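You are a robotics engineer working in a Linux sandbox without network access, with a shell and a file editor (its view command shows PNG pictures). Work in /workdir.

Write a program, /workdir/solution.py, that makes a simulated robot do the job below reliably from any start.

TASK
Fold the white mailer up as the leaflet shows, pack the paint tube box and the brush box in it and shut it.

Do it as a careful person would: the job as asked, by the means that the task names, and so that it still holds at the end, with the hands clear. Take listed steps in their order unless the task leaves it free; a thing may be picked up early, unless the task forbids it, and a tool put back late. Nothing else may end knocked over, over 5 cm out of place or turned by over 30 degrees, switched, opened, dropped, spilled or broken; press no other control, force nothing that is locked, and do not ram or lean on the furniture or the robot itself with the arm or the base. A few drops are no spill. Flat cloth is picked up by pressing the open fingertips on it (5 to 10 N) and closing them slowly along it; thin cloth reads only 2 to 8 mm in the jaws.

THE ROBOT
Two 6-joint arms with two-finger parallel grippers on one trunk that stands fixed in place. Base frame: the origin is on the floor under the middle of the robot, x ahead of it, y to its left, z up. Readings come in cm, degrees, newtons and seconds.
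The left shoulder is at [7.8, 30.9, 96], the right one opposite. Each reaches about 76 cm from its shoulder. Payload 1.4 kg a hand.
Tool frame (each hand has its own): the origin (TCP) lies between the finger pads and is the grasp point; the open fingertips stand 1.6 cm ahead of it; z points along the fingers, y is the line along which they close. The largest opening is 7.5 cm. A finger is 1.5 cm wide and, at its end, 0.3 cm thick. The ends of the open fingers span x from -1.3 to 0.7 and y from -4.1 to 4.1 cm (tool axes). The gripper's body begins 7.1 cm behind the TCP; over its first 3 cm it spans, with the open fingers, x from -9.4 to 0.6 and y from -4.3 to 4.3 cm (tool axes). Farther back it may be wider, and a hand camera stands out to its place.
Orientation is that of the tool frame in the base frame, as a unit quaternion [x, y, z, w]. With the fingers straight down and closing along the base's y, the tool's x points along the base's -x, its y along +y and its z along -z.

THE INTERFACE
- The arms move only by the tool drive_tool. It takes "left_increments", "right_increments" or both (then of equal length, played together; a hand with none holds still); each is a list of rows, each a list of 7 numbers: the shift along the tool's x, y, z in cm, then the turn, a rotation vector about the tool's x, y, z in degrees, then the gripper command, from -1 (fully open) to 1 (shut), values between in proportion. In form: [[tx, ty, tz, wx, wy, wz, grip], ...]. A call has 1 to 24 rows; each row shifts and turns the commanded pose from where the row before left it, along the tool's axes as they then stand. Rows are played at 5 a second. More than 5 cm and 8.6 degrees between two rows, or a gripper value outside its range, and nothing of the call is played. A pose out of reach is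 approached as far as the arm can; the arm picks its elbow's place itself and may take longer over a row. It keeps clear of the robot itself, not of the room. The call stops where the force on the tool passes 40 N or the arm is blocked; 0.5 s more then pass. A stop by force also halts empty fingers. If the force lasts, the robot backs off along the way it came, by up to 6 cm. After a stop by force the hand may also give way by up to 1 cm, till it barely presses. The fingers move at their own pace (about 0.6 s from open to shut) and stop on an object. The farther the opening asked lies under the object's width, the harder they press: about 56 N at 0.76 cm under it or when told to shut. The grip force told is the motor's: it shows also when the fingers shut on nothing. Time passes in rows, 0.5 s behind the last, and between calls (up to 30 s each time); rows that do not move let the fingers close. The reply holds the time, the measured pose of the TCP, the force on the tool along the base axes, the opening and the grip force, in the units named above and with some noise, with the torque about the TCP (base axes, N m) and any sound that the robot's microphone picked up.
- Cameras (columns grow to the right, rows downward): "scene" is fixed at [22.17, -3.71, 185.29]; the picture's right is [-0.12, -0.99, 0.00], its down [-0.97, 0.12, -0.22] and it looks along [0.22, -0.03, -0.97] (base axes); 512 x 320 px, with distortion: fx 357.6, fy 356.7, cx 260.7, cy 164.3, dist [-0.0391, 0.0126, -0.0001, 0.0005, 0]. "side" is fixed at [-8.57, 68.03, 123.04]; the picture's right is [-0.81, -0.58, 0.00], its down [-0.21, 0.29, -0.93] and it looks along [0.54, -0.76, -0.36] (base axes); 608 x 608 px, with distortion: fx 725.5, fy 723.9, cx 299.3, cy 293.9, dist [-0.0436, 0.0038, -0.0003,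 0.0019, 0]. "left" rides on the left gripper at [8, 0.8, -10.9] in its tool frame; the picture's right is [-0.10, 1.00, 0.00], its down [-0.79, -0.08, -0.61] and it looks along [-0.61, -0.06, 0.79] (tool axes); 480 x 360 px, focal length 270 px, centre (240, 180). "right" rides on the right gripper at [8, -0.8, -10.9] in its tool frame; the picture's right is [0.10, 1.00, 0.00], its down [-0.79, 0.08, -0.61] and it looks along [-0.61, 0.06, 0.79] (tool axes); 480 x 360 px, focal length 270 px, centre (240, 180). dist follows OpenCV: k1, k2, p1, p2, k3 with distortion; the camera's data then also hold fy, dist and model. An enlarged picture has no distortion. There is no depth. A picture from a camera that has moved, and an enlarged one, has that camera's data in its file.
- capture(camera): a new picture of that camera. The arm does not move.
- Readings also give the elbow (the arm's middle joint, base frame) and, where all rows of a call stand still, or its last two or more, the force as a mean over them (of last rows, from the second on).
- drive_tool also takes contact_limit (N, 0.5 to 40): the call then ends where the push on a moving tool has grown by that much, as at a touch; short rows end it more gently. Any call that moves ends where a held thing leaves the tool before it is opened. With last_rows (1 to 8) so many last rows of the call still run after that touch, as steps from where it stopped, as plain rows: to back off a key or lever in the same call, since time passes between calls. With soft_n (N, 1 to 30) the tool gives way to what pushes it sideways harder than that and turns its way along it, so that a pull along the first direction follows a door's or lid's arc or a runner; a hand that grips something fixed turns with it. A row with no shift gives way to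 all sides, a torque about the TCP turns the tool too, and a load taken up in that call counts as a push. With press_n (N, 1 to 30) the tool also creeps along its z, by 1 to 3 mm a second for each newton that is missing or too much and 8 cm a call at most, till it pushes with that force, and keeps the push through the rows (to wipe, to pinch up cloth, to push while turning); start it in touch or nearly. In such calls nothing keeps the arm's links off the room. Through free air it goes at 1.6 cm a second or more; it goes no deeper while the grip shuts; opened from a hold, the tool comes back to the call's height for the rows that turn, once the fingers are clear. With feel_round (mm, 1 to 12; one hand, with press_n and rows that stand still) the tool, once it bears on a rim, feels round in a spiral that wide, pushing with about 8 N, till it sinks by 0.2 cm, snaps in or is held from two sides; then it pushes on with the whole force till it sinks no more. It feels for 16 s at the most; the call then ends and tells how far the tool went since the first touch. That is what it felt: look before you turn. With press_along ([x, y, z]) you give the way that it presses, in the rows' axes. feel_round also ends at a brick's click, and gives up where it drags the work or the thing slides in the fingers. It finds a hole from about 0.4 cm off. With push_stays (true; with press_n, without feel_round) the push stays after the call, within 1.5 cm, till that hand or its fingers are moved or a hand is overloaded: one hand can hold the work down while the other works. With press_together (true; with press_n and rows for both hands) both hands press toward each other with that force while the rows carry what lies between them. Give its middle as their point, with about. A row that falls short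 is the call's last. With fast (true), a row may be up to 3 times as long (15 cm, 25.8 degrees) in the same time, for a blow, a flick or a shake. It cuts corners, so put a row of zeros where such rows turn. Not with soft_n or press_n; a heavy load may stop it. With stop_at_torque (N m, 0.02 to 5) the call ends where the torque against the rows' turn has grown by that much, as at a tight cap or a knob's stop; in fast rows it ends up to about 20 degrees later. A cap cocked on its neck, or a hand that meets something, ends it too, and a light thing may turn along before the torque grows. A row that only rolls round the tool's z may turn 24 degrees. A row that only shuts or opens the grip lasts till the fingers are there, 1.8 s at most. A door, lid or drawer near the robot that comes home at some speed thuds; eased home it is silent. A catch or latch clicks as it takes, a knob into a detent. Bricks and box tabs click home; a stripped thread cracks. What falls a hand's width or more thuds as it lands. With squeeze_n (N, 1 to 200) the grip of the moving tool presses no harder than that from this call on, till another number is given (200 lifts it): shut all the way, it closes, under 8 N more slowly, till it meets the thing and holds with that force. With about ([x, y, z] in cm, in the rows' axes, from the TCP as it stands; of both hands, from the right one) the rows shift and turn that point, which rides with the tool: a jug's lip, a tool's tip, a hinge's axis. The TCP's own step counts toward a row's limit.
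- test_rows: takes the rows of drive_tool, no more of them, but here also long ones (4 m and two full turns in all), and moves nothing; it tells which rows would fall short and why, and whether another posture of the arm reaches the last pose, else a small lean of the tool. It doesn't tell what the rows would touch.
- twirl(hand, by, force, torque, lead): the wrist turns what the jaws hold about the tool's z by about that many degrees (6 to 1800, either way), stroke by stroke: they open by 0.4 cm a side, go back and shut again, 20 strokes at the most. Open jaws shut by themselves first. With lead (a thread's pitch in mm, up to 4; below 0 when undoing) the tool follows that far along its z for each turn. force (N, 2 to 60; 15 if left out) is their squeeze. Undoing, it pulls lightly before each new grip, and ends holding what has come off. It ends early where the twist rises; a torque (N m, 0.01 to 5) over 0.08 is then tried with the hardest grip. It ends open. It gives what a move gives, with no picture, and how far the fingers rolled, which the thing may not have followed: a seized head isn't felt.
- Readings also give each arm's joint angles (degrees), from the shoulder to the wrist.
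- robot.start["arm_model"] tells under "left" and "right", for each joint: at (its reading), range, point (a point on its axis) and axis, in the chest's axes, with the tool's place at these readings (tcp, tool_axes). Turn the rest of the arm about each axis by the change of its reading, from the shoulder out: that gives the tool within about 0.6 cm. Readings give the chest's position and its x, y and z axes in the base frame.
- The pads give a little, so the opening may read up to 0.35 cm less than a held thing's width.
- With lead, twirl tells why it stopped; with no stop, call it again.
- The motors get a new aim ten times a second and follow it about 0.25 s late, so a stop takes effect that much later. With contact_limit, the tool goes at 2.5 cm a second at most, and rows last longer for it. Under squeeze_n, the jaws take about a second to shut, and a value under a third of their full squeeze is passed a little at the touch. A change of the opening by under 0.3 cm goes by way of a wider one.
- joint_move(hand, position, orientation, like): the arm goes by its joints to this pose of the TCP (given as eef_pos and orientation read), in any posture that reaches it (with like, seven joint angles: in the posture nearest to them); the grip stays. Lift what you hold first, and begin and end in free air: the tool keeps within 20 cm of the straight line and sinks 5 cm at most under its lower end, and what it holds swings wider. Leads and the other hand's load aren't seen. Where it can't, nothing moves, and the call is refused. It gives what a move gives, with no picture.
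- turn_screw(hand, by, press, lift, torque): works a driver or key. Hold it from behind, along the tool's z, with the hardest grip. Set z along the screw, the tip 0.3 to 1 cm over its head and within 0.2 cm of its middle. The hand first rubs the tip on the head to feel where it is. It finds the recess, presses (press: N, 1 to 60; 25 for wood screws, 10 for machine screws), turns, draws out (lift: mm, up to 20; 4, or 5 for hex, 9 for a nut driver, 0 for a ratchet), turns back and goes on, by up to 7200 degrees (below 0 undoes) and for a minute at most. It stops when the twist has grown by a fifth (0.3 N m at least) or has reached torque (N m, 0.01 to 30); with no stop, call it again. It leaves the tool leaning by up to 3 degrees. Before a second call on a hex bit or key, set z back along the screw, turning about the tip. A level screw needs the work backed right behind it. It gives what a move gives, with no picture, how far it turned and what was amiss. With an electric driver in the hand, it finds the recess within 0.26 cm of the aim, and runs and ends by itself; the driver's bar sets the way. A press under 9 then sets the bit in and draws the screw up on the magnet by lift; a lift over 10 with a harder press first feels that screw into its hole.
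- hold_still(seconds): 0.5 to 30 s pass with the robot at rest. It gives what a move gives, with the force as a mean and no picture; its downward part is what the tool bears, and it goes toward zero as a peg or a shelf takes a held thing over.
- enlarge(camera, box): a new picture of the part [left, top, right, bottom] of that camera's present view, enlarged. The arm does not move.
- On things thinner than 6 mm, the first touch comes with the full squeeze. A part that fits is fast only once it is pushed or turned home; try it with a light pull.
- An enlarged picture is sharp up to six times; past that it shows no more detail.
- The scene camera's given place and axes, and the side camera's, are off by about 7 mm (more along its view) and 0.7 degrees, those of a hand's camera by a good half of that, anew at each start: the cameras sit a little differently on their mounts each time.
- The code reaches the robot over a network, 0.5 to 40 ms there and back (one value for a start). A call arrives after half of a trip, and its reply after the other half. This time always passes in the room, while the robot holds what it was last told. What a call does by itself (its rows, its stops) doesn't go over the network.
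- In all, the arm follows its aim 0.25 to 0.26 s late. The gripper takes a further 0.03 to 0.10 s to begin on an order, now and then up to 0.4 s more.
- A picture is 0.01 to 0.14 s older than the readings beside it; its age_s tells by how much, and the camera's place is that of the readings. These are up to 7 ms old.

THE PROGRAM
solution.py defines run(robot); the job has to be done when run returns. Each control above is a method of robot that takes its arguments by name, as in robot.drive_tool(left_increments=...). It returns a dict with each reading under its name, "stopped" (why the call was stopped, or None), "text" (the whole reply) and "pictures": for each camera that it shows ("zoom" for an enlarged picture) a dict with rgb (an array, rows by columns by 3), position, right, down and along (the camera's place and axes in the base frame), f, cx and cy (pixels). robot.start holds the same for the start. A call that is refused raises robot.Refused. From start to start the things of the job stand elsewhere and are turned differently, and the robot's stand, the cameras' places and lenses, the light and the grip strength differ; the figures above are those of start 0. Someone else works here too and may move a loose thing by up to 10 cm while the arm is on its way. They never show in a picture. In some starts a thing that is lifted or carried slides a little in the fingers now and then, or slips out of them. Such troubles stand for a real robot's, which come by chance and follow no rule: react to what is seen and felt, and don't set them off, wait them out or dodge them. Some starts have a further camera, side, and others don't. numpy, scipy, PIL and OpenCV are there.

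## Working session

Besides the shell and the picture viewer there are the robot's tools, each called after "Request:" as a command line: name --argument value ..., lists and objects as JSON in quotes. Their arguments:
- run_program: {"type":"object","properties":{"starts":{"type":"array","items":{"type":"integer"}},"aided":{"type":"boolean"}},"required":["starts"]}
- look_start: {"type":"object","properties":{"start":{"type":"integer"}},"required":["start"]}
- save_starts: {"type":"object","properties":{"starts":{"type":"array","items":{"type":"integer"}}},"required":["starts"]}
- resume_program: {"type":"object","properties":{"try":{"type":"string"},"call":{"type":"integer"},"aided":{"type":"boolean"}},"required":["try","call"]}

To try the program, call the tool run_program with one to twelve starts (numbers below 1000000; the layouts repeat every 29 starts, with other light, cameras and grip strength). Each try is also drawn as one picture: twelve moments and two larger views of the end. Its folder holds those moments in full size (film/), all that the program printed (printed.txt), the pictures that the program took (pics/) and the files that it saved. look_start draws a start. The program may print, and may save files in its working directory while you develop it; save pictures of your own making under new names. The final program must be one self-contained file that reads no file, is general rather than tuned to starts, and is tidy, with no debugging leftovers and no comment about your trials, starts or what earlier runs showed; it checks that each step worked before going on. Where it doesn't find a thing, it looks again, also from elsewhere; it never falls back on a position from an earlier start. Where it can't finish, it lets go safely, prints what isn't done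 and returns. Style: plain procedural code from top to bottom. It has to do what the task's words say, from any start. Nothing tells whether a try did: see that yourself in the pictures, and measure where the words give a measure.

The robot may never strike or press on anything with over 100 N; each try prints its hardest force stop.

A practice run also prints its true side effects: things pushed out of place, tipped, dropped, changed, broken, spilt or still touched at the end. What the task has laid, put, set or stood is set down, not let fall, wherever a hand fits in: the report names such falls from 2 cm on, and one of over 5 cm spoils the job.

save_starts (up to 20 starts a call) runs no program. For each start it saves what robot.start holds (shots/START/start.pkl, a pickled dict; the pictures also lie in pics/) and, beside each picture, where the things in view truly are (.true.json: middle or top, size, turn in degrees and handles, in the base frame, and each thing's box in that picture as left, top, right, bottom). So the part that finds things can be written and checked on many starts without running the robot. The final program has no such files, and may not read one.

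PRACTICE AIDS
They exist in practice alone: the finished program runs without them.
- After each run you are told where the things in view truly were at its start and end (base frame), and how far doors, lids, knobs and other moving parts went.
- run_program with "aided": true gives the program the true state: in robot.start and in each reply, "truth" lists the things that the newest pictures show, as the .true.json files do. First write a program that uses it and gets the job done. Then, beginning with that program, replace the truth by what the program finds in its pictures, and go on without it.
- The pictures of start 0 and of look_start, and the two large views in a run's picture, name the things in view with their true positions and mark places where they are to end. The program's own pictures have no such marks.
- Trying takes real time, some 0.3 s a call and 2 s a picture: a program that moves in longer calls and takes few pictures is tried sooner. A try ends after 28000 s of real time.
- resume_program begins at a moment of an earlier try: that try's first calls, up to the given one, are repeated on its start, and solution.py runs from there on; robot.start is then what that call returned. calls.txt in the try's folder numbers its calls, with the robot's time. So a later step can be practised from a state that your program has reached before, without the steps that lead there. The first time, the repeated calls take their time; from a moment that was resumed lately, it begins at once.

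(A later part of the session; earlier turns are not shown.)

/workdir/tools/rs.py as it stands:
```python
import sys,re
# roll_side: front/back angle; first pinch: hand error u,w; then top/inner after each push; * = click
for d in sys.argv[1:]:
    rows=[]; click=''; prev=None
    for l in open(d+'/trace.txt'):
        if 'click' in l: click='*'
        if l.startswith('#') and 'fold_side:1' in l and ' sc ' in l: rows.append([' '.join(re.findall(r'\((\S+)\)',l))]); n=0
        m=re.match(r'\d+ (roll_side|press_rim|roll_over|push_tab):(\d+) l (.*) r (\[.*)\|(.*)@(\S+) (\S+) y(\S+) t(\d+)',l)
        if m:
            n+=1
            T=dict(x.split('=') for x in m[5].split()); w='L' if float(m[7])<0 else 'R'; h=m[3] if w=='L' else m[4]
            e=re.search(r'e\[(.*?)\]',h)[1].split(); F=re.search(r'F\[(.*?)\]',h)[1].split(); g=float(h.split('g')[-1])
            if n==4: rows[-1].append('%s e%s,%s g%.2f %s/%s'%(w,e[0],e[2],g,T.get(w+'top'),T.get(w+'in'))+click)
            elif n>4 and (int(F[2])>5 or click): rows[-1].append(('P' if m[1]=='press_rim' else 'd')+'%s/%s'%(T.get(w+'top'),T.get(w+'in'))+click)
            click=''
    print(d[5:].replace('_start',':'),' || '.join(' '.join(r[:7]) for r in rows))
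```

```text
truly, at the start (base frame, cm): white mailer middle [38.4, 11.6, 74.1], turned -89.0 degrees; paint tube box middle [47.6, -16.1, 76.0], turned -150.0 degrees; white mailer inside top [38.8, 11.6, 74.3], turned -89.0 degrees; brush box middle [54.3, 28.0, 75.5], turned -45.0 degrees; white mailer left inner wall middle [38.2, 27.8, 74.1], turned to -0.0 degrees (shut 90.0, open 0.0); white mailer left wall top middle [38.3, 25.1, 74.1], turned to -0.0 degrees (shut 90.0, open 0.0); white mailer left front ear middle [31.6, 21.3, 74.1], turned to -0.0 degrees (shut 90.0, open 0.0); white mailer left outer wall middle [38.3, 22.4, 74.1], turned to -0.0 degrees (shut 90.0, open 0.0); measuring jug middle [67.0, 75.0, 98.2], turned 100.0 degrees; sponge middle [55.0, 91.0, 92.6]; white mailer right inner wall middle [38.6, -4.7, 74.1], turned to 0.0 degrees (shut 90.0, open 0.0); white mailer left back ear middle [45.0, 21.5, 74.1], turned to 0.0 degrees (shut 90.0, open 0.0)
truly, at the end (base frame, cm): white mailer middle [40.5, 6.3, 74.1], turned -91.0 degrees; paint tube box middle [38.9, 6.3, 76.3], turned -91.0 degrees; white mailer inside top [40.9, 6.3, 74.3], turned -91.0 degrees; white mailer right wall top middle [40.4, -1.7, 79.1], turned to 82.0 degrees (shut 90.0, open 0.0); white mailer left wall top middle [40.6, 14.3, 79.1], turned to 80.3 degrees (shut 90.0, open 0.0); white mailer right outer wall middle [40.4, -2.1, 76.6], turned to 89.5 degrees (shut 90.0, open 0.0); white mailer right lid wing middle [40.5, -0.8, 77.1], turned to 93.2 degrees (shut 90.0, open 0.0); white mailer right inner wall middle [40.4, -1.3, 76.8], turned to 97.0 degrees (shut 90.0, open 0.0); white mailer right front ear middle [37.8, -1.7, 76.5], turned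 to 89.3 degrees (shut 90.0, open 0.0); white mailer left outer wall middle [40.6, 14.7, 76.6], turned to 89.5 degrees (shut 90.0, open 0.0); white mailer left lid wing middle [40.7, 13.4, 77.1], turned to 93.5 degrees (shut 90.0, open 0.0); white mailer left inner wall middle [40.6, 13.9, 76.8], turned to 98.8 degrees (shut 90.0, open 0.0); white mailer right back ear middle [42.9, -1.7, 76.4], turned to 89.3 degrees (shut 90.0, open 0.0); white mailer left front ear middle [38.0, 14.3, 76.5], turned to 89.4 degrees (shut 90.0, open 0.0); white mailer left back ear middle [43.1, 14.3, 76.4], turned to 89.3 degrees (shut 90.0, open 0.0); white mailer lid middle [40.5, 6.3, 78.8], turned to 91.8 degrees (shut 90.0, open 0.0)
truly, parts that move: white mailer left inner wall turns from 90 (shut) to 0 (open) degrees: -0 at the start, -0 to 109.9 on the way, 98.8 at the end; white mailer left wall top turns from 90 (shut) to 0 (open) degrees: -0 at the start, -0 to 94.2 on the way, 80.3 at the end; white mailer left front ear turns from 90 (shut) to 0 (open) degrees: -0 at the start, -1 to 172 on the way, 89.4 at the end; white mailer left outer wall turns from 90 (shut) to 0 (open) degrees: -0 at the start, -1.4 to 90.7 on the way, 89.5 at the end; white mailer right inner wall turns from 90 (shut) to 0 (open) degrees: 0 at the start, 0 to 114.9 on the way, 97 at the end; white mailer left back ear turns from 90 (shut) to 0 (open) degrees: 0 at the start, -11.6 to 172 on the way, 89.3 at the end; white mailer front wall turns from 90 (shut) to 0 (open) degrees: 0 at the start, 0 to 140.1 on the way, 89 at the end; white mailer back wall turns from 90 (shut) to 0 (open) degrees: -0 at the start, -0 to 141.7 on the way, 91.4 at the end
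The mailer is folded, packed and shut.

start 134: the program ran to its end; ended at 549 s after 338 calls; force stops 0; side effects: none; picture: runs/078_start134/film.png
truly, at the start (base frame, cm): white mailer middle [33.4, 14.0, 74.1], turned -117.0 degrees; paint tube box middle [56.4, -4.9, 76.0], turned -140.0 degrees; white mailer inside top [33.8, 13.8, 74.3], turned -117.0 degrees; brush box middle [54.0, 27.9, 75.5], turned -34.0 degrees; white mailer left front ear middle [32.0, 25.8, 74.1], turned to -0.0 degrees (shut 90.0, open 0.0); white mailer front wall middle [27.4, 17.1, 74.1], turned to 0.0 degrees (shut 90.0, open 0.0); white mailer left outer wall middle [38.4, 23.6, 74.1], turned to -0.0 degrees (shut 90.0, open 0.0); white mailer left wall top middle [39.7, 26.1, 74.1], turned to -0.0 degrees (shut 90.0, open 0.0); white mailer left inner wall middle [40.9, 28.5, 74.1], turned to -0.0 degrees (shut 90.0, open 0.0); white mailer left back ear middle [43.9, 19.7, 74.1], turned to 0.0 degrees (shut 90.0, open 0.0); white mailer right front ear middle [23.0, 8.3, 74.1], turned to -0.0 degrees (shut 90.0, open 0.0); white mailer back wall middle [39.5, 10.8, 74.1], turned to -0.0 degrees (shut 90.0, open 0.0); white mailer right outer wall middle [28.5, 4.4, 74.1], turned to -0.0 degrees (shut 90.0, open 0.0); white mailer left lid wing middle [49.6, 15.7, 74.1], turned to 0.0 degrees (shut 90.0, open 0.0); white mailer right wall top middle [27.2, 1.9, 74.1], turned to -0.0 degrees (shut 90.0, open 0.0); white mailer lid middle [45.5, 7.8, 74.1], turned to -0.0 degrees (shut 90.0, open 0.0)
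truly, at the end (base frame, cm): white mailer middle [39.8, 6.4, 74.1], turned -94.0 degrees; paint tube box middle [38.5, 6.6, 76.3], turned -94.0 degrees; white mailer inside top [40.2, 6.3, 74.3], turned -94.0 degrees; brush box middle [42.1, 6.0, 75.8], turned -95.0 degrees; white mailer right wall top middle [39.2, -1.6, 79.1], turned to 83.0 degrees (shut 90.0, open 0.0); white mailer left wall top middle [40.4, 14.4, 79.1], turned to 88.1 degrees (shut 90.0, open 0.0); white mailer right outer wall middle [39.1, -2.0, 76.6], turned to 89.4 degrees (shut 90.0, open 0.0); white mailer left outer wall middle [40.4, 14.7, 76.6], turned to 89.4 degrees (shut 90.0, open 0.0); white mailer right lid wing middle [39.4, -0.7, 77.1], turned to 93.4 degrees (shut 90.0, open 0.0); white mailer right inner wall middle [39.2, -1.2, 76.8], turned to 96.1 degrees (shut 90.0, open 0.0); white mailer left lid wing middle [40.4, 13.4, 77.1], turned to 94.0 degrees (shut 90.0, open 0.0); white mailer right front ear middle [36.6, -1.4, 76.5], turned to 89.3 degrees (shut 90.0, open 0.0); white mailer left inner wall middle [40.4, 14.0, 76.7], turned to 91.0 degrees (shut 90.0, open 0.0); white mailer left front ear middle [37.8, 14.6, 76.5], turned to 89.4 degrees (shut 90.0, open 0.0); white mailer left back ear middle [42.9, 14.2, 76.4], turned to 89.3 degrees (shut 90.0, open 0.0); white mailer right back ear middle [41.6, -1.8, 76.4], turned to 89.3 degrees (shut 90.0, open 0.0)
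truly, parts that move: white mailer left front ear turns from 90 (shut) to 0 (open) degrees: -0 at the start, -1 to 172 on the way, 89.4 at the end; white mailer front wall turns from 90 (shut) to 0 (open) degrees: 0 at the start, 0 to 140.1 on the way, 89 at the end; white mailer left outer wall turns from 90 (shut) to 0 (open) degrees: -0 at the start, -3.1 to 90.6 on the way, 89.4 at the end; white mailer left wall top turns from 90 (shut) to 0 (open) degrees: -0 at the start, -0 to 91.7 on the way, 88.1 at the end; white mailer left inner wall turns from 90 (shut) to 0 (open) degrees: -0 at the start, -0 to 112 on the way, 91 at the end; white mailer left back ear turns from 90 (shut) to 0 (open) degrees: 0 at the start, -11.3 to 172.1 on the way, 89.3 at the end; white mailer right front ear turns from 90 (shut) to 0 (open) degrees: -0 at the start, -7.4 to 172 on the way, 89.3 at the end; white mailer back wall turns from 90 (shut) to 0 (open) degrees: -0 at the start, -0 to 141.6 on the way, 91.4 at the end
The mailer is folded, packed and shut.

start 135: the program ran to its end; ended at 553 s after 342 calls; force stops 0; side effects: none; picture: runs/078_start135/film.png
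truly, at the start (base frame, cm): white mailer middle [42.1, -0.9, 74.1], turned -69.0 degrees; paint tube box middle [58.7, -20.3, 76.0], turned -126.0 degrees; white mailer inside top [42.5, -0.8, 74.3], turned -69.0 degrees; brush box middle [64.0, 23.7, 75.5], turned -65.0 degrees; measuring jug middle [72.0, 70.0, 98.2], turned 100.0 degrees; sponge middle [60.0, 86.0, 92.6]; white mailer left inner wall middle [36.4, 14.3, 74.1], turned to -0.0 degrees (shut 90.0, open 0.0)
truly, at the end (base frame, cm): white mailer middle [41.1, 6.0, 74.1], turned -92.0 degrees; paint tube box middle [39.6, 5.8, 76.3], turned -92.0 degrees; white mailer inside top [41.5, 6.0, 74.3], turned -92.0 degrees; brush box middle [42.6, 5.9, 75.8], turned -93.0 degrees; white mailer right wall top middle [40.9, -2.0, 79.1], turned to 79.9 degrees (shut 90.0, open 0.0); white mailer left wall top middle [41.3, 14.0, 79.1], turned to 81.9 degrees (shut 90.0, open 0.0); white mailer right outer wall middle [40.9, -2.3, 76.6], turned to 89.5 degrees (shut 90.0, open 0.0); white mailer left outer wall middle [41.3, 14.4, 76.6], turned to 89.5 degrees (shut 90.0, open 0.0); white mailer right lid wing middle [41.0, -1.1, 77.1], turned to 93.8 degrees (shut 90.0, open 0.0); white mailer right inner wall middle [40.9, -1.6, 76.8], turned to 99.1 degrees (shut 90.0, open 0.0); white mailer right front ear middle [38.3, -1.9, 76.5], turned to 89.3 degrees (shut 90.0, open 0.0); white mailer left inner wall middle [41.3, 13.7, 76.8], turned to 97.2 degrees (shut 90.0, open 0.0); white mailer left lid wing middle [41.4, 12.9, 77.1], turned to 101.0 degrees (shut 90.0, open 0.0); white mailer left back ear middle [43.8, 14.0, 76.4], turned to 89.3 degrees (shut 90.0, open 0.0); white mailer left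 front ear middle [38.7, 14.1, 76.5], turned to 89.3 degrees (shut 90.0, open 0.0); white mailer right back ear middle [43.4, -2.0, 76.4], turned to 89.3 degrees (shut 90.0, open 0.0)
truly, parts that move: white mailer left inner wall turns from 90 (shut) to 0 (open) degrees: -0 at the start, -0 to 113.7 on the way, 97.2 at the end; white mailer left wall top turns from 90 (shut) to 0 (open) degrees: -0 at the start, -0 to 91.7 on the way, 81.9 at the end; white mailer right front ear turns from 90 (shut) to 0 (open) degrees: -0 at the start, -0.9 to 172.1 on the way, 89.3 at the end; white mailer left outer wall turns from 90 (shut) to 0 (open) degrees: -0 at the start, -0 to 90.7 on the way, 89.5 at the end; white mailer left front ear turns from 90 (shut) to 0 (open) degrees: -0 at the start, -11.3 to 172 on the way, 89.3 at the end; white mailer front wall turns from 90 (shut) to 0 (open) degrees: 0 at the start, 0 to 141.9 on the way, 89.1 at the end; white mailer left back ear turns from 90 (shut) to 0 (open) degrees: 0 at the start, -11.3 to 172 on the way, 89.3 at the end; white mailer right wall top turns from 90 (shut) to 0 (open) degrees: -0 at the start, -0 to 94.9 on the way, 79.9 at the end
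The mailer is folded, packed and shut.
```

```bash
cd /workdir && cp -r fin bak/fin078; grep -E "placed|in tray|fold_tuck|shut_lid" runs/078_start118/log.txt | sed -E 's/ [LR](be|fe|in|out|top)=[0-9]+//g' | cut -c1-200; sed -n '/== fold_wings/,$p' runs/078_start118/trace.txt | grep -v "^#" | sed -E 's/ [LR](be|fe|in|out|top)=[0-9]+//g; s/ +/ /g' | cut -c1-200 | head -50; python3 tools/rs.py runs/078_*
```

```text
in tray True [('paint tube box', array([ 15.9, -35.9,   2. ]), 90), ('brush box', array([3.3, 0.4, 1.8]), 90)]
placed l [2.3 0.1 1.8] True [array([2.1, 0.1, 1.7])]
in tray True [('paint tube box', array([0.1, 0.4, 2.3]), 90), ('brush box', array([3.3, 0.5, 1.8]), 90)]
placed r [-1.   0.   2.3] True [array([-1.1,  0. ,  2.2])]
297 fold_tuck:3 sc 182/0 moved [ 0.2 -0.3] e [-1.  -0.4] -0.8 lid -3(-2) back 87(86) Lwing 93(92) Rwing 92(93) | back=86 front=80 Lwing=92 Rwing=93 @41.7 7.1 y-6 t0
307 fold_tuck:17 sc 206/0 moved [-0.3 -0.1] e [-1.1 -0.4] -1.0 lid 2(2) back 85(86) | back=86 front=80 Lwing=92 Rwing=93 tuck=58 @41.5 7.0 y-7 t0
== fold_tuck at call 307, t=459
324 shut_lid:16 sc 64/0 moved [-0.2 -0.2] e [-1.3 -0.6] -1.0 | back=92 front=80 Lwing=92 lid=84 Rwing=93 tuck=33 @41.5 7.0 y-7 t0
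334 shut_lid:24 sc 284/0 moved [ 0.6 -0. ] e [-1.  -0.5] -1.2 lid 52(?) tuck 56(54) front 92(?) | Lwing=92 Rwing=93 tuck=54 @41.7 6.9 y-3 t0
352 shut_lid:16 sc 46/6 moved [-0.6  0. ] e [-1.6 -0.5] -1.6 | back=92 front=92 Lwing=92 lid=86 Rwing=93 tuck=46 @41.7 6.9 y-3 t0
362 shut_lid:24 sc 289/0 moved [ 0.7 -0.2] e [-1.  -0.5] -1.2 lid 53(?) tuck 55(54) front 92(?) | Lwing=92 Rwing=93 tuck=54 @41.9 6.8 y1 t0
380 shut_lid:16 sc 58/2 moved [-0.5 -0. ] e [-1.6 -0.4] -1.7 | back=92 front=92 Lwing=92 lid=86 Rwing=93 tuck=46 @41.9 6.7 y1 t0
390 shut_lid:24 sc 282/0 moved [ 0.6 -0.1] e [-1.  -0.5] -1.1 lid 53(?) tuck 55(53) front 92(?) | Lwing=92 Rwing=93 tuck=53 @42.0 6.7 y4 t0
408 shut_lid:16 sc 59/2 moved [-0.6 -0.1] e [-1.6 -0.5] -1.5 | back=92 front=92 Lwing=92 lid=86 Rwing=92 tuck=46 @42.0 6.6 y4 t0
418 shut_lid:24 sc 281/0 moved [ 0.5 -0. ] e [-1.  -0.5] -1.1 lid 53(?) tuck 54(54) front 92(?) | Lwing=92 Rwing=92 tuck=54 @42.0 6.6 y7 t0
436 shut_lid:16 sc 56/2 moved [-0.5 -0. ] e [-1.5 -0.5] -1.6 | back=92 front=92 Lwing=92 lid=86 Rwing=92 tuck=47 @42.0 6.5 y7 t0
446 shut_lid:24 sc 277/0 moved [ 0.4 -0. ] e [-1.  -0.5] -0.7 lid 53(?) tuck 54(54) front 92(?) | Lwing=92 Rwing=92 tuck=54 @41.9 6.5 y9 t0
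  File "solution.py", line 1865, in shut_lid
294 fold_tuck:2 l [-1.2 11.2 7.9] e[-0.2 -0. 0.1] F[1 1 1] g0.94 r [ 5.6 -5.4 19.5] e[ 0.1 -0. 0.1] F[ 2 1 -1] g5.04 | back=86 front=80 Lwing=92 Rwing=93 @41.7 7.1 y-6 t0
298 bears:1 l [-1.6 8.2 4.7] e[-0.6 -0. -0.2] F[-1 1 6] g0.95 r [ 5.3 -5.2 19.5] e[ 0.1 -0.1 0. ] F[2 1 1] g5.04 | back=86 front=80 Lwing=92 Rwing=93 @41.7 7.1 y-6 t0
299 bears:1 l [-1.6 8.3 4.5] e[-0.6 0.1 -0.3] F[-2 2 9] g0.96 r [ 5.3 -5.2 19.5] e[ 0.1 -0.1 0. ] F[1 1 1] g5.04 | back=86 front=80 Lwing=92 Rwing=93 @41.7 7.1 y-6 t0
300 fold_tuck:7 l [-1.6 8.3 4.5] e[-0.6 0.1 -0.3] F[0 0 8] g0.96 r [ 5.9 -2. 15.8] e[ 0.2 -0. 0.1] F[-3 -1 0] g5.04 | back=86 front=80 Lwing=92 Rwing=93 @41.7 7.1 y-6 t0
301 fold_tuck:8 l [-1.6 8.3 4.5] e[-0.6 0.1 -0.3] F[-1 -1 8] g0.96 r [ 5.7 -2. 15.8] e[0. 0. 0.1] F[-2 -1 0] g0.18 | back=86 front=80 Lwing=92 Rwing=93 @41.7 7.1 y-6 t0
302 fold_tuck:9 l [-1.6 8.3 4.5] e[-0.6 0.1 -0.3] F[-1 0 9] g0.96 r [ 7.3 -2.2 12.3] e[-0.1 -0.2 -0.2] F[-1 -2 6] g0.18 | back=80 front=80 Lwing=92 lid=-27 Rwing=93 tuck=113 @41.9 7.0 y-5 t0
303 fold_tuck:12 l [-1.6 8.3 4.5] e[-0.6 0.1 -0.3] F[0 1 8] g0.96 r [ 2.1 -2.5 15.1] e[ 0.6 -0.5 0.6] F[1 0 0] g0.18 | back=86 front=80 Lwing=92 lid=3 Rwing=93 tuck=65 @41.5 7.0 y-7 t1
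304 fold_tuck:14 l [-1.6 8.3 4.5] e[-0.6 0.1 -0.3] F[-2 0 8] g0.96 r [-2.5 -9.1 19.9] e[-0. -0. 0.3] F[ 1 2 -1] g3.03 | back=86 front=80 Lwing=92 Rwing=93 tuck=58 @41.5 7.0 y-7 t0
308 lower_lid:4 l [-1.5 8.4 4.5] e[-0.6 0. -0.3] F[0 0 8] g0.96 r [ 6.7 3.3 16. ] e[ 0.5 -0. 1. ] F[-2 -2 1] g4.93 | back=91 front=80 Lwing=92 lid=8 Rwing=93 tuck=62 @41.5 7.0 y-7 t0
309 lower_lid:7 l [-1.5 8.4 4.5] e[-0.6 0. -0.3] F[0 0 8] g0.96 r [ 2. 3.6 12.3] e[2.1 0.2 0.5] F[3 2 2] g3.72 | back=92 front=80 Lwing=92 lid=30 Rwing=93 tuck=58 @41.5 7.0 y-7 t0
forked [ 5.4 107.9]
310 lower_lid:19 l [-1.5 8.3 4.5] e[-0.6 0. -0.3] F[0 0 6] g0.96 r [ 1.3 2.8 10.9] e[ 0.4 -0.6 -1.1] F[1 1 2] g3.21 | back=92 front=80 Lwing=92 lid=39 Rwing=93 tuck=57 @41.5 7.0 y-7 t0
forked [ 16.9 124.6]
311 lower_lid:19 l [-1.5 8.3 4.5] e[-0.6 0. -0.3] F[-1 1 8] g0.96 r [ 0.2 2.7 10.4] e[ 0.7 -0.6 -0.7] F[1 2 2] g3.23 | back=92 front=80 Lwing=92 lid=50 Rwing=93 tuck=57 @41.5 7.0 y-7 t0
forked [ 27. 122.6]
312 lower_lid:19 l [-1.5 8.3 4.5] e[-0.6 0. -0.3] F[0 1 7] g0.96 r [-0.6 2.7 9.8] e[ 0.8 -0.7 -0.4] F[1 2 2] g3.22 | back=92 front=80 Lwing=92 lid=60 Rwing=93 tuck=57 @41.5 7.0 y-7 t0
forked [ 35.4 121.3]
313 lower_lid:19 l [-1.5 8.3 4.5] e[-0.6 0. -0.3] F[-1 1 7] g0.96 r [-1.4 2.6 9. ] e[ 0.8 -0.7 -0.4] F[1 2 2] g3.22 | back=92 front=80 Lwing=92 lid=70 Rwing=93 tuck=57 @41.5 7.0 y-7 t0
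forked [ 44.9 120.7]
314 lower_lid:19 l [-1.5 8.3 4.5] e[-0.6 0. -0.3] F[0 1 8] g0.96 r [-1.9 2.6 8. ] e[ 0.8 -0.8 -0.2] F[-1 0 3] g3.22 | back=92 front=80 Lwing=92 lid=80 Rwing=93 tuck=52 @41.5 7.0 y-7 t0
forked [ 54.2 120.3]
315 lower_lid:19 l [-1.5 8.3 4.5] e[-0.6 0. -0.3] F[-1 2 7] g0.96 r [-2. 2.9 7.8] e[ 1.2 -0.5 0.8] F[-1 -2 4] g3.22 | back=92 front=80 Lwing=92 lid=82 Rwing=93 tuck=41 @41.5 7.0 y-7 t0
forked [ 54.4 123.5]
316 lower_lid:19 l [-1.5 8.3 4.5] e[-0.6 0. -0.3] F[-1 0 8] g0.96 r [-2.1 2.9 7.8] e[ 1.1 -0.4 0.8] F[-1 -2 6] g3.20 | back=92 front=80 Lwing=92 lid=82 Rwing=93 tuck=40 @41.5 7.0 y-7 t0
forked [ 55.1 122.6]
317 lower_lid:19 l [-1.5 8.3 4.5] e[-0.6 0. -0.3] F[-1 2 8] g0.96 r [-2.2 3.1 7.7] e[ 1.1 -0.2 1.5] F[-1 -2 7] g3.19 | back=92 front=80 Lwing=92 lid=84 Rwing=93 tuck=32 @41.5 7.0 y-7 t0
forked [ 56.3 123.8]
318 lower_lid:20 l [-1.5 8.3 4.5] e[-0.6 0. -0.3] F[-1 1 8] g0.96 r [-4.4 2.3 6.3] e[ 0.5 -0.6 -0.4] F[-1 -1 5] g5.57 | back=92 front=80 Lwing=92 lid=83 Rwing=93 tuck=37 @41.5 7.0 y-7 t0
319 shut_lid:8 l [-1.1 9.8 6.2] e[-0.1 -0.1 0.1] F[ 0 0 -1] g1.97 r [-4.4 2.3 6.3] e[ 0.5 -0.6 -0.4] F[-1 -1 5] g5.57 | back=92 front=80 Lwing=92 lid=83 Rwing=93 tuck=37 @41.5 7.0 y-7 t0
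320 shut_lid:11 l [-1.1 9.9 6.2] e[-0.1 0. 0.1] F[-1 -1 -1] g1.97 r [-4.3 3. 5.9] e[0.6 0.1 0.5] F[0 0 9] g5.60 | back=92 front=80 Lwing=92 lid=84 Rwing=93 tuck=34 @41.5 7.0 y-7 t0
321 shut_lid:12 l [6.4 9.5 4.9] e[-0.5 -0.1 -0.3] F[-1 0 0] g0.01 r [-4.4 3. 5.9] e[0.6 0.1 0.5] F[1 0 8] g5.60 | back=92 front=80 Lwing=92 lid=84 Rwing=93 tuck=33 @41.5 7.0 y-7 t0
325 square_front:2 l [4.8 4.6 4.1] e[-0.1 0. -0.1] F[1 0 0] g0.01 r [-5. 3.2 5.3] e[0.3 0.3 0.8] F[0 1 7] g6.23 | back=92 front=83 Lwing=92 lid=82 Rwing=93 tuck=48 @41.5 7.0 y-7 t0
326 square_front:3 l [4.6 4.7 4.2] e[-0.2 0.1 0. ] F[4 0 0] g0.01 r [-4. 3.4 5.6] e[-0.3 0.5 0.8] F[-5 -1 10] g2.83 | back=92 front=92 Lwing=92 lid=84 Rwing=93 tuck=60 @41.7 7.0 y-6 t1
328 square_front:6 l [6.1 4.5 4.2] e[-0.2 -0.1 0. ] F[-3 0 0] g0.01 r [-4.5 3.2 6.2] e[0.5 0.3 0.7] F[-1 0 3] g5.63 | back=92 front=92 Lwing=92 lid=85 Rwing=93 tuck=54 @41.8 6.9 y-3 t0
329 shut_lid:19 l [-1.2 17. 12. ] e[-0.2 0. 0. ] F[ 1 0 -1] g0.01 r [-4.9 -5. 14.7] e[0.1 0.1 0.2] F[1 2 0] g5.60 | front=92 Lwing=92 lid=51 Rwing=93 tuck=54 @41.7 6.9 y-3 t0
330 shut_lid:21 l [-1.2 15.9 19. ] e[-0.2 -0.1 0. ] F[1 0 0] g7.54 r [ -0.9 -16. 19.2] e[ 0.1 -0. 0.2] F[-2 -1 -1] g7.48 | Lwing=92 Rwing=93 tuck=54 @41.7 6.9 y-3 t0
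335 shut_lid:5 l [-1.1 17.3 11.8] e[-0.1 0.1 -0. ] F[1 0 0] g0.94 r [ -2.4 -15.9 19.2] e[ 0.2 -0.1 0.2] F[-1 0 0] g7.48 | Lwing=92 lid=51 Rwing=93 tuck=54 @41.7 6.9 y-3 t0
336 bears:1 l [-1.7 8.3 4.7] e[-0.7 0. -0.2] F[-1 3 6] g0.93 r [ -2.4 -15.9 19.2] e[ 0.2 -0.1 0.2] F[-1 -1 -1] g7.48 | back=92 front=92 Lwing=92 lid=51 Rwing=93 tuck=54 @41.7 6.9 y-3 t0
337 bears:1 l [-1.7 8.4 4.6] e[-0.7 0.2 -0.3] F[0 2 8] g0.94 r [ -2.4 -15.9 19.2] e[ 0.3 -0.1 0.2] F[0 0 0] g7.48 | back=92 front=92 Lwing=92 lid=51 Rwing=93 tuck=54 @41.7 6.9 y-3 t0
338 lower_lid:4 l [-1.7 8.4 4.6] e[-0.7 0.2 -0.3] F[0 1 8] g0.94 r [-3.1 3.2 11.2] e[-0. -0.2 0.2] F[-2 -1 0] g4.89 | back=92 front=92 Lwing=92 lid=51 Rwing=93 tuck=54 @41.7 6.9 y-3 t0
339 lower_lid:7 l [-1.7 8.4 4.6] e[-0.7 0.1 -0.3] F[0 1 9] g0.98 r [ 0.2 3. 10.6] e[ 2.5 -0.3 0.8] F[1 1 0] g3.79 | back=91 front=92 Lwing=92 lid=54 Rwing=93 tuck=55 @41.7 6.9 y-3 t0
forked [ 22.2 119.5]
340 lower_lid:19 l [-1.7 8.3 4.6] e[-0.7 0.1 -0.3] F[-1 1 8] g0.97 r [0.2 2.3 9.6] e[ 1.2 -1.1 -1.1] F[0 0 1] g3.30 | back=91 front=92 Lwing=92 lid=58 Rwing=93 tuck=55 @41.7 6.9 y-3 t0
forked [ 29.6 130.6]
341 lower_lid:19 l [-1.7 8.3 4.6] e[-0.7 0.1 -0.3] F[-1 1 8] g0.98 r [-0.4 2.2 9.4] e[ 1.3 -1.1 -0.6] F[1 0 0] g3.30 | back=91 front=92 Lwing=92 lid=64 Rwing=93 tuck=55 @41.7 6.9 y-3 t0
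forked [ 35. 128.1]
342 lower_lid:19 l [-1.7 8.3 4.5] e[-0.7 0.1 -0.3] F[0 1 8] g0.98 r [-1.1 2.5 9.1] e[ 1. -0.9 -0.3] F[2 0 0] g3.30 | back=91 front=92 Lwing=92 lid=69 Rwing=93 tuck=55 @41.7 6.9 y-3 t0
forked [ 41.9 122.7]
343 lower_lid:19 l [-1.7 8.3 4.5] e[-0.7 0.1 -0.3] F[-1 1 8] g0.98 r [-1.6 2.5 8.4] e[ 0.9 -0.9 -0.2] F[0 0 1] g3.31 | back=91 front=92 Lwing=92 lid=76 Rwing=93 tuck=55 @41.7 6.9 y-3 t0
forked [ 49.5 121.3]
078:118 80 85 L e0.2,0.4 g0.95 82/99 || 80 86 R e0.3,0.6 g0.92 77/103 d79/102 d80/101*
078:122 87 84 R e-0.,0.1 g0.94 83/98 || 88 86 L e0.2,0.2 g0.93 81/99
078:123 84 85 R e0.4,0.4 g0.94 81/99 || 84 87 L e-0.,0.3 g0.94 81/100
078:124 85 84 R e0.4,0.4 g0.92 84/97 || 86 87 L e0.1,0.2 g0.93 85/95
078:127 82 84 R e0.4,0.4 g0.90 66/114 d67/113 d66/114 d86/95* || 81 84 L e0.1,0.5 g0.91 78/102 d80/100*
078:128 85 84 R e0.3,0.3 g0.87 67/113 d90/90* || 86 84 L e0.3,0.3 g0.95 81/100
078:129 83 83 L e0.2,0.3 g0.92 82/98 || 84 86 R e0.3,0.3 g0.93 81/99
078:130 83 84 R e0.4,0.3 g0.95 81/100 || 85 84 L e-0.,0.5 g0.95 81/100
078:131 84 82 R e0.4,0.3 g0.91 81/99 || 84 85 L e-0.1,0.5 g0.92 80/100
078:133 82 85 R e0.4,0.4 g0.92 81/100 || 83 88 L e0.,0.5 g0.97 81/100
078:134 81 84 R e0.3,0.3 g0.87 68/112 d66/114 d84/97* || 82 86 L e0.2,0.5 g0.94 80/101
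078:135 82 84 L e0.4,0.4 g0.85 68/112 d84/96* || 84 88 R e-0.1,0.4 g0.90 80/100
```

```bash
cd /workdir; ls; wc -l fin/*; cat fin/i_lid.py
```

```text
__pycache__
b.sh
bak
c.sh
fin
l.sh
mk.py
mk2.py
p.sh
pics
runs
shots
solution.py
src
start0
tools
v
  145 fin/a_base.py
   86 fin/b_model.py
  352 fin/c_views.py
  200 fin/d_motion.py
  139 fin/e_look.py
   80 fin/f_items.py
  338 fin/g_walls.py
  332 fin/h_sides.py
  257 fin/i_lid.py
   80 fin/z_dev.py
 2009 total
# ---------------------------------------------------------------- wings, tuck flap and lid

LID_STATES = ((91, 89), (75, 89), (55, 89), (55, 45), (38, 80), (35, 50), (18, 80), (10, 55))  # lid, tuck flap


def at_lid_top(hand, gap, force=ZERO):
    s, up = SIDE[hand], wall_up(BACK, max(82, S['angles']['back'] + S['angles']['lid']))
    return target(on_panel('lid', 16.3, s), flat_on([0, s, 0], up, 32), gap, force)


def over_lid_top(hand, gap, aside=0):
    return eased(hand, shifted(backed_off(at_lid_top(hand, gap), 8.3), 0, aside * SIDE[hand], 0))


def on_rim(out=0, up=0, newtons=0, gap=.9):
    """The left hand on top of the left side wall."""
    return at_side(1, 7.85 + out - (gap - .9) / 2, 5.1 + up, 35, gap, [0, -.1 * newtons, -newtons], ahead=20, u=-1)


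def hold_rim():
    """Press the tray down by its left wall, and make sure that the hand stays on top of it."""
    def bears(way):
        go({LEFT: way}, rows=3)
        return S[LEFT]['aim'][0][2] - now(LEFT)[0][2] < .7

    for out in (0, -.3, .2, -.5):
        if bears([on_rim(3, 3), on_rim(1.5, .5), on_rim(out, .5), on_rim(out, 0, 4)]) and bears(on_rim(out, 0, 9)):
            return
        go({LEFT: [(*now(LEFT), 2, ZERO), on_rim(1.5, 1.5, 0, 2), on_rim(3, 3)]}, rows=4)
        measure()
    raise RuntimeError('the tray cannot be held down')


def fold_wings():
    """One hand holds the lid by its top while the other folds a wing in."""
    expect({'lid': 3})
    for worker, holder in ((RIGHT, LEFT), (LEFT, RIGHT)):
        s, wing = SIDE[worker], worker + ' wing'
        for _ in range(3):
            go({holder: [over_lid_top(holder, 5, 5), over_lid_top(holder, 5)],
                worker: target([5, 17 * s, 14], flat_on([0, s, 0], UP, 62), 4, ZERO)}, turn=8)
            measure('lid', 'back')
            go({holder: [over_lid_top(holder, 5), at_lid_top(holder, 5)], worker: jaws_to(SHUT)}, rows=2)
            go({holder: [at_lid_top(holder, 2), shut(at_lid_top(holder, .3))]}, rows=3, hold=1)
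            if jaws(holder) > .1:
                break
            go({holder: over_lid_top(holder, SHUT)})
        else:
            raise RuntimeError('the lid cannot be held')
        go({holder: shut(at_lid_top(holder, .3, [0, 1.5 * s, -11]))}, rows=2)
        for nudge in NUDGES:
            measure('lid', 'back', wing)
            up, _, inward = panel_axes('lid')
            pinched = fold_flap(worker, on_panel('lid', 13.6, 7.27 * s), nudge, [0, s, 0], inward, up,
                                lean=65, push=2.4, radius=2.8)
            measure(wing, 'lid', guesses=[{wing: a} for a in ((98,) if pinched else (20, 55))])
            if pinched and S['angles'][wing] > 80:
                break
        else:
            raise RuntimeError(f'the {wing} does not stay in')
        go({holder: shut(at_lid_top(holder, .3))}, rows=2)
        if worker == LEFT:
            set_box(max(40.5, S['edge'] + 7), 7, -7)
            go({worker: on_rim(9, 9), holder: shut(at_lid_top(holder, .3))}, step=1)
        go({holder: [at_lid_top(holder, 4), over_lid_top(holder, 4)]}, rows=3)


def at_tuck(lid, tuck, gap=SHUT, newtons=0):
    up = panel_axes('tuck', lid=lid, tuck=tuck)[0]
    return target(on_panel('tuck', 20, -2, lid=lid, tuck=tuck), flat_on([0, -1, 0], up, 42), gap, -newtons * UP)


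def fold_tuck():
    """With the tray held down by its rim, the right hand bends the tuck flap over."""
    go({LEFT: on_rim(3, 3), RIGHT: backed_off(at_tuck(3, 0, 5), 5)}, turn=8)
    measure('lid', 'back', 'left wing', 'right wing')
    hold_rim()
    for _ in range(3):
        lid, tuck = S['angles']['lid'], S['angles'].get('tuck', 0)
        go({RIGHT: at_tuck(lid, tuck, 5)}, rows=3)
        go({RIGHT: [at_tuck(lid, tuck, 2), at_tuck(lid, tuck)]}, rows=3, hold=1)
        go({RIGHT: [at_tuck(a, b, SHUT, newtons) for a, b, newtons in
                    ((-6, 25, 1), (-15, 50, 3), (-24, 75, 4), (-32, 100, 5), (-33, 112, 5.5))]}, rows=2, hold=2)
        bent = jaws(RIGHT) > .1
        go({RIGHT: [at_tuck(-10, 80, SHUT, 2), at_tuck(28, 52), at_tuck(11, 54)]}, rows=3)
        loose = at_tuck(11, 54, 3)
        go({RIGHT: [loose, backed_off(loose, 6), shifted(backed_off(loose, 6), 0, -3, 3)]}, rows=3)
        expect({'back': 90, 'lid': 5, 'tuck': 55})
        if bent:
            measure('lid', 'back', guesses=[{'back': a} for a in (90, 81)])
            return
        measure('lid', 'tuck', guesses=[{'tuck': a} for a in (2, 28, 55)])
    raise RuntimeError('the tuck flap does not stay bent')


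def astride(point, slope, gap, force=ZERO):
    """The right hand with its front finger at a point and the other one gap farther back, up a slope."""
    R = flat_on([0, -1, 0], wall_swing(BACK, slope), 54)
    return target(point + gap / 2 * wall_up(BACK, slope) - .6 * R[:, 0], R, gap, force)


def fork(lid, tuck, below=2, down=0, ahead=0, loose=0):
    """The open right hand over the fold between lid and tuck flap, a finger on each, which keeps the flap bent."""
    front = on_panel('tuck', 20.6, 3, -HALF - loose, lid=lid, tuck=tuck)
    span = on_panel('lid', 17.8 - below, 3, -HALF - loose, lid=lid) - front
    up, _, inward = panel_axes('lid', lid=lid)
    return astride(front, max(-42, atan(span[2], span[0])), np.linalg.norm(span), ahead * inward - down * up)


def forked():
    """The angles of lid and tuck flap that the right hand's fingers tell."""
    def slope(d):
        return atan(-d[0], d[2]) + np.degrees(HALF / np.hypot(d[0], d[2]))

    tip, R = pose_in_box(now(RIGHT))
    middle, half = tip + .6 * R[:, 0], R[:, 1] * np.sign(R[0, 1] + R[2, 1] / 2) * jaws(RIGHT) / 2
    lean = slope(middle + half - on_panel('lid', 9.3, 0))
    lid = lean + 90 - S['angles']['back']
    return lid, (slope(middle - half - on_panel('lid', 17.8, 0, lid=lid)) - lean) % 360


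def on_lid(lid, slope, gap, ahead=0, down=0):
    """The right hand's rear finger on top of the lid."""
    return astride(on_panel('lid', 15.8, 2.5, -HALF, lid=lid) - gap * wall_up(BACK, slope), slope, gap,
                   [ahead, 0, -down])


def backstop(off=0, newtons=0):
    """The left hand behind the back wall, which keeps the tray from sliding."""
    R = rot(-6 * UP) @ flat_on([0, 1, 0], wall_up(BACK, 86), 40, -1)
    return target(on_panel('back', 9.3, 4.6) + [.55 + off, 0, -.9], R, SHUT, [-newtons, 0, 0])


def lower_lid():
    """Take lid and tuck flap in the fork and lower them, with the flap bent enough to pass inside the front wall."""
    lid, tuck = S['angles']['lid'], S['angles']['tuck']
    loose, touching = fork(lid, tuck, 1.3, loose=1.2), fork(lid + 5, tuck, 1.3, .5)
    go({RIGHT: [shifted(loose, 0, -3, 3.5), loose]}, turn=8)
    expect({'back': 91})
    aim, ahead, down = max(25, lid - 6), np.interp(lid, (20, 45), (0, -1.8)), 4.4
    go({RIGHT: [touching, fork(max(19, lid - 4), max(tuck, 70), 1.7, 2.2, .7 * ahead),
                fork(aim, max(tuck, 85), 2, 3.7, ahead)]}, rows=3)
    ahead += .8
    for k in range(16):
        lid, tuck = forked()
        if aim == 73 and tuck > 96:
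            break
        ahead = np.clip(ahead + .1 * np.clip(aim - lid - 2, -12, 8), -2.5, 4)
        down = np.clip(down + .06 * np.clip(116 - tuck, -15, 12), 2.5, 9)
        bent = k == 0 or tuck > min(110, 89 + .45 * lid)
        aim = lid + 12 if bent else min(lid + 3, 50)
        aim = 73 if aim > 67 else aim
        go({RIGHT: fork(aim, 104 if k or tuck > 103 else 98, 2, down, ahead)}, rows=3)
    go({RIGHT: [on_lid(73, 25, 3.3, 2, 4.5), on_lid(76, 4, 3.8, 1, 5), on_lid(80, 0, 5.6, 0, 5)]}, rows=3)


def square_front():
    """With the lid held down, press the front wall against the tuck flap till its crease has set."""
    go({LEFT: [backstop(1.5), backstop(.1)], RIGHT: [on_lid(91, 0, 6.2, 0, 7), on_lid(91, 18, 6.2, 0, 7)]}, rows=3)
    go({LEFT: [backstop(), backstop(0, 2), backstop(0, 4.5)],
        RIGHT: [on_lid(91, 20, 4.6, 1, 7), on_lid(91, 22, 3.5, 3, 7), on_lid(91, 24, 2.8, 5, 7)]}, rows=3, hold=2)
    wait(12)
    go({LEFT: [backstop(.1), backstop(1.5)], RIGHT: [on_lid(91, 14, 5.6, 0, 4), on_lid(91, 0, 5.6, 0, 2)]}, rows=3)


def shut_lid():
    """Tuck the lid in and press it home, then see with the hands clear that it doesn't spring back."""
    for attempt in range(5):
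        if S['angles']['lid'] < 65:
            if attempt:
                go({LEFT: on_rim(9, 7)}, turn=8)
                hold_rim()
            lower_lid()
            go({LEFT: [on_rim(.2, .2, 0, 2), on_rim(1.8, 1.6, 0, 2)]}, rows=3)
        else:
            go({LEFT: on_rim(9, 7), RIGHT: on_lid(60, 0, 5.6)}, turn=8)
        go({RIGHT: on_lid(91, 0, 5.6, 0, 8)}, rows=4)
        go({LEFT: [shifted(backstop(2), -1.5, 10, 3), shifted(backstop(2), 0, 5, 1)]}, turn=8)
        too_high = now(RIGHT)[0][2] - S[RIGHT]['aim'][0][2]
        if too_high < .9:
            expect({'lid': 91, 'tuck': 89})
            measure()
            square_front()
        top = on_lid(91, 0, 5.6)
        go({LEFT: [shifted(backstop(1.5), 0, 6, 2.5), target([-1, 17, 12], flank(1, 25, 20))],
            RIGHT: [shifted(top, 0, 0, 1.5 + too_high), shifted(top, 0, -1, 6), shifted(top, 0, -8, 9)]}, rows=3)
        go({hand: eased(hand, target([-1, 16 * s, 19], pointing(-90 * s, 20, 90 * s), OPEN, ZERO))
            for hand, s in SIDE.items()}, turn=8)
        wait(20)
        measure('lid', 'tuck', 'front', guesses=[{'lid': lid, 'tuck': tuck} for lid, tuck in LID_STATES])
        if S['angles']['lid'] > 78 and too_high < .45:
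            return
    raise RuntimeError('the lid does not stay shut')


# ---------------------------------------------------------------- the job

STEPS = (('find the mailer', calibrate),
         ('move the two boxes aside', clear_table),
         ('take up the mailer', raise_back_off_table),
         ('raise the lid', take_lid),
         ('fold the back wall', crease_back),
         ('raise the front wall', take_front),
         ('fold the front wall', crease_front),
         ('fold the first two ears', fold_ears),
         ('roll the first side wall', fold_side),
         ('change hands', change_hands),
         ('fold the other two ears', fold_ears),
         ('roll the other side wall', fold_side),
         ('pack the two boxes', pack_items),
         ('fold the wings', fold_wings),
         ('fold the tuck flap', fold_tuck),
         ('shut the lid', shut_lid))


def put_down_item():
    hand = S['carrier']
    if hand:
        go({hand: over_item(hand, S['spots'][hand], 0, 24, SHUT, 7.5)})
        set_aside(hand, 24)


def ease_off():
    go({hand: (*now(hand), jaws(hand) + 2, ZERO) for hand in HANDS}, rows=4, hold=2, squeeze_n=200)


def draw_back(hand):
    tip, R = now(hand)
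    ways = [(tip + length * unit(UP - R[:, 2]), R) for length in (12, 9, 6, 3)]
    go({hand: max(ways, key=lambda goal: min(room(hand, goal), 1))})


def let_go():
    """Set a carried item down, open the jaws and draw the hands back, as far as each of these can be done."""
    for action, *arguments in ((put_down_item,), (ease_off,), (draw_back, LEFT), (draw_back, RIGHT)):
        try:
            action(*arguments)
        except (RuntimeError, ValueError, S['robot'].Refused) as trouble:
            print(f'While letting go: {trouble}.')


def run(robot):
    S.clear()
    S.update(robot=robot, last=robot.start, angles={}, items={}, tints={}, holder=None, carrier=None, upset=False)
    S['scene error'] = np.zeros(6)
    for hand in HANDS:
        S[hand] = {'errors': np.zeros(12), 'mount': ZERO, 'gap': OPEN}
        resync(hand)
    S['overview'] = as_view('scene', robot.start['pictures']['scene'])
    for k, (_, step) in enumerate(STEPS):
        try:
            step()
        except (RuntimeError, ValueError, robot.Refused) as trouble:
            print(f'Stopped: {trouble}. Not done:', ', '.join(name for name, _ in STEPS[k:]))
            let_go()
            return
    print('The mailer is folded, packed and shut.')
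```

```bash
cd /workdir; cat tools/ll.py; python3 tools/ll.py runs/078_* | cut -c1-220 | head -120
```

```text
import sys,re,numpy as np
# lid/tuck truth (estimate error) : tray slide
for d in sys.argv[1:]:
    out=[];x0=None;w=()
    for l in open(d+'/trace.txt'):
        if l.startswith('forked') and out and '?' not in out[-1]:
            e=np.array(l[8:-2].split(),float); out[-1]+='(%+.0f,%+.0f)'%(e[0]-float(T['lid']),e[1]-float(T['tuck']))
        m=re.match(r'\d+ (fork_upright_lid|lower_lid|fork_sprung_lid|shut_lid):(\d+) .*\|(.*)@(\S+) (\S+) y(\S+) t(\d+)',l)
        if m:
            T=dict(x.split('=') for x in m[3].split()); x0=x0 or float(m[4]); dx=float(m[4])-x0
            s='%s/%s'%(T.get('lid','?'),T.get('tuck','?'))+(':%.1f'%dx if abs(dx)>.25 else '')
            if '?/' not in s and (not out or s!=out[-1]): out.append(s)
            w=T.get('Lwing'),T.get('Rwing')
    print(d.split('start')[1],*out,*w)
118 8/62 30/58(-25,+50) 39/57(-22,+68) 50/57(-23,+66) 60/57(-25,+64) 70/57(-25,+64) 80/52(-26,+68) 82/41(-28,+82) 82/40(-27,+83) 84/32(-28,+92) 83/37 84/34 84/33 51/54 54/55(-32,+64) 58/55(-28,+76) 64/55(-29,+73) 69/55(-
122 6/62 16/105(-4,-4) 17/113(+5,-8) 23/128(+4,-8) 26/130(+6,-9) 32/131(+5,-10) 38/130(+6,-10) 46/131(+5,-10) 55/131(+4,-9) 69/129(+1,-11) 92/88 92/87 93 93
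123 9/72 9/89(+9,+17) 25/109(+1,+2) 33/109(+0,+3) 42/109(+1,+2) 53/111(+1,+1) 65/112(+0,+1) 70/116(-1,+1) 80/95 90/89 92/88 92/87 93 92
124 11/64 17/101(-8,+2) 20/105(+1,-1) 33/113(-1,+1) 44/113(-2,+1) 54/115(-1,+1) 67/116(-3,+1) 69/122(-3,-1) 92/88 92/87 93 94
127 3/57 18/91(-2,+7) 29/95(-3,+10) 42/102(-1,+12) 52/111(-0,+9) 62/113(-1,+8) 71/113(-1,+8) 75/96 81/94 92/88 92/88:-0.5 94 94
128 17/95(+1,+2) 29/99(+0,+6) 43/108(-0,+4) 54/110(+0,+3) 66/111(-1,+3) 70/118(-1,+2) 85/93 89/90 92/88 92/87 92 93
129 19/95(-8,+3) 25/99(-8,+6) 38/106(-8,+9) 50/111(-9,+10) 60/115(-7,+9) 71/114(-7,+9) 73/113(-8,+9) 89/88 96/83 94/86 93 90
130 4/55 18/94(-3,+4) 26/99(-2,+7) 38/105(-4,+10) 49/105(-3,+10) 60/104(-3,+12) 70/109(-3,+11) 90/89 92/88 92/87 93 93
131 5/56 19/95(-0,+0) 33/108(-1,+2) 38/121(-1,+0) 42/121(+1,-1) 50/121(-0,-0) 57/120(-0,+0) 69/119(-0,+1) 92/88 92/87 93 94
133 13/93(+1,+2) 21/100(+1,+2) 34/106(-1,+5) 44/106(-0,+5) 54/107(+1,+4) 70/109:0.7(-1,+12) 77/96:0.7 92/88:0.7 92/88:0.4 94 93
134 3/56 16/92(-1,+7) 26/96(-0,+7) 40/100(-1,+12) 51/101(-1,+10) 62/101(-0,+11) 71/108(-1,+9) 68/97 92/88 92/? 94 93
135 4/54 16/95(+1,-2) 26/100(+0,+1) 31/111(-0,-2) 41/113(-1,-1) 56/112:0.4(-2,+6) 69/112:0.4(-3,+7) 70/117:0.4(-3,+5) 91/88:0.4 92/88:0.4 92/88 101 94
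```

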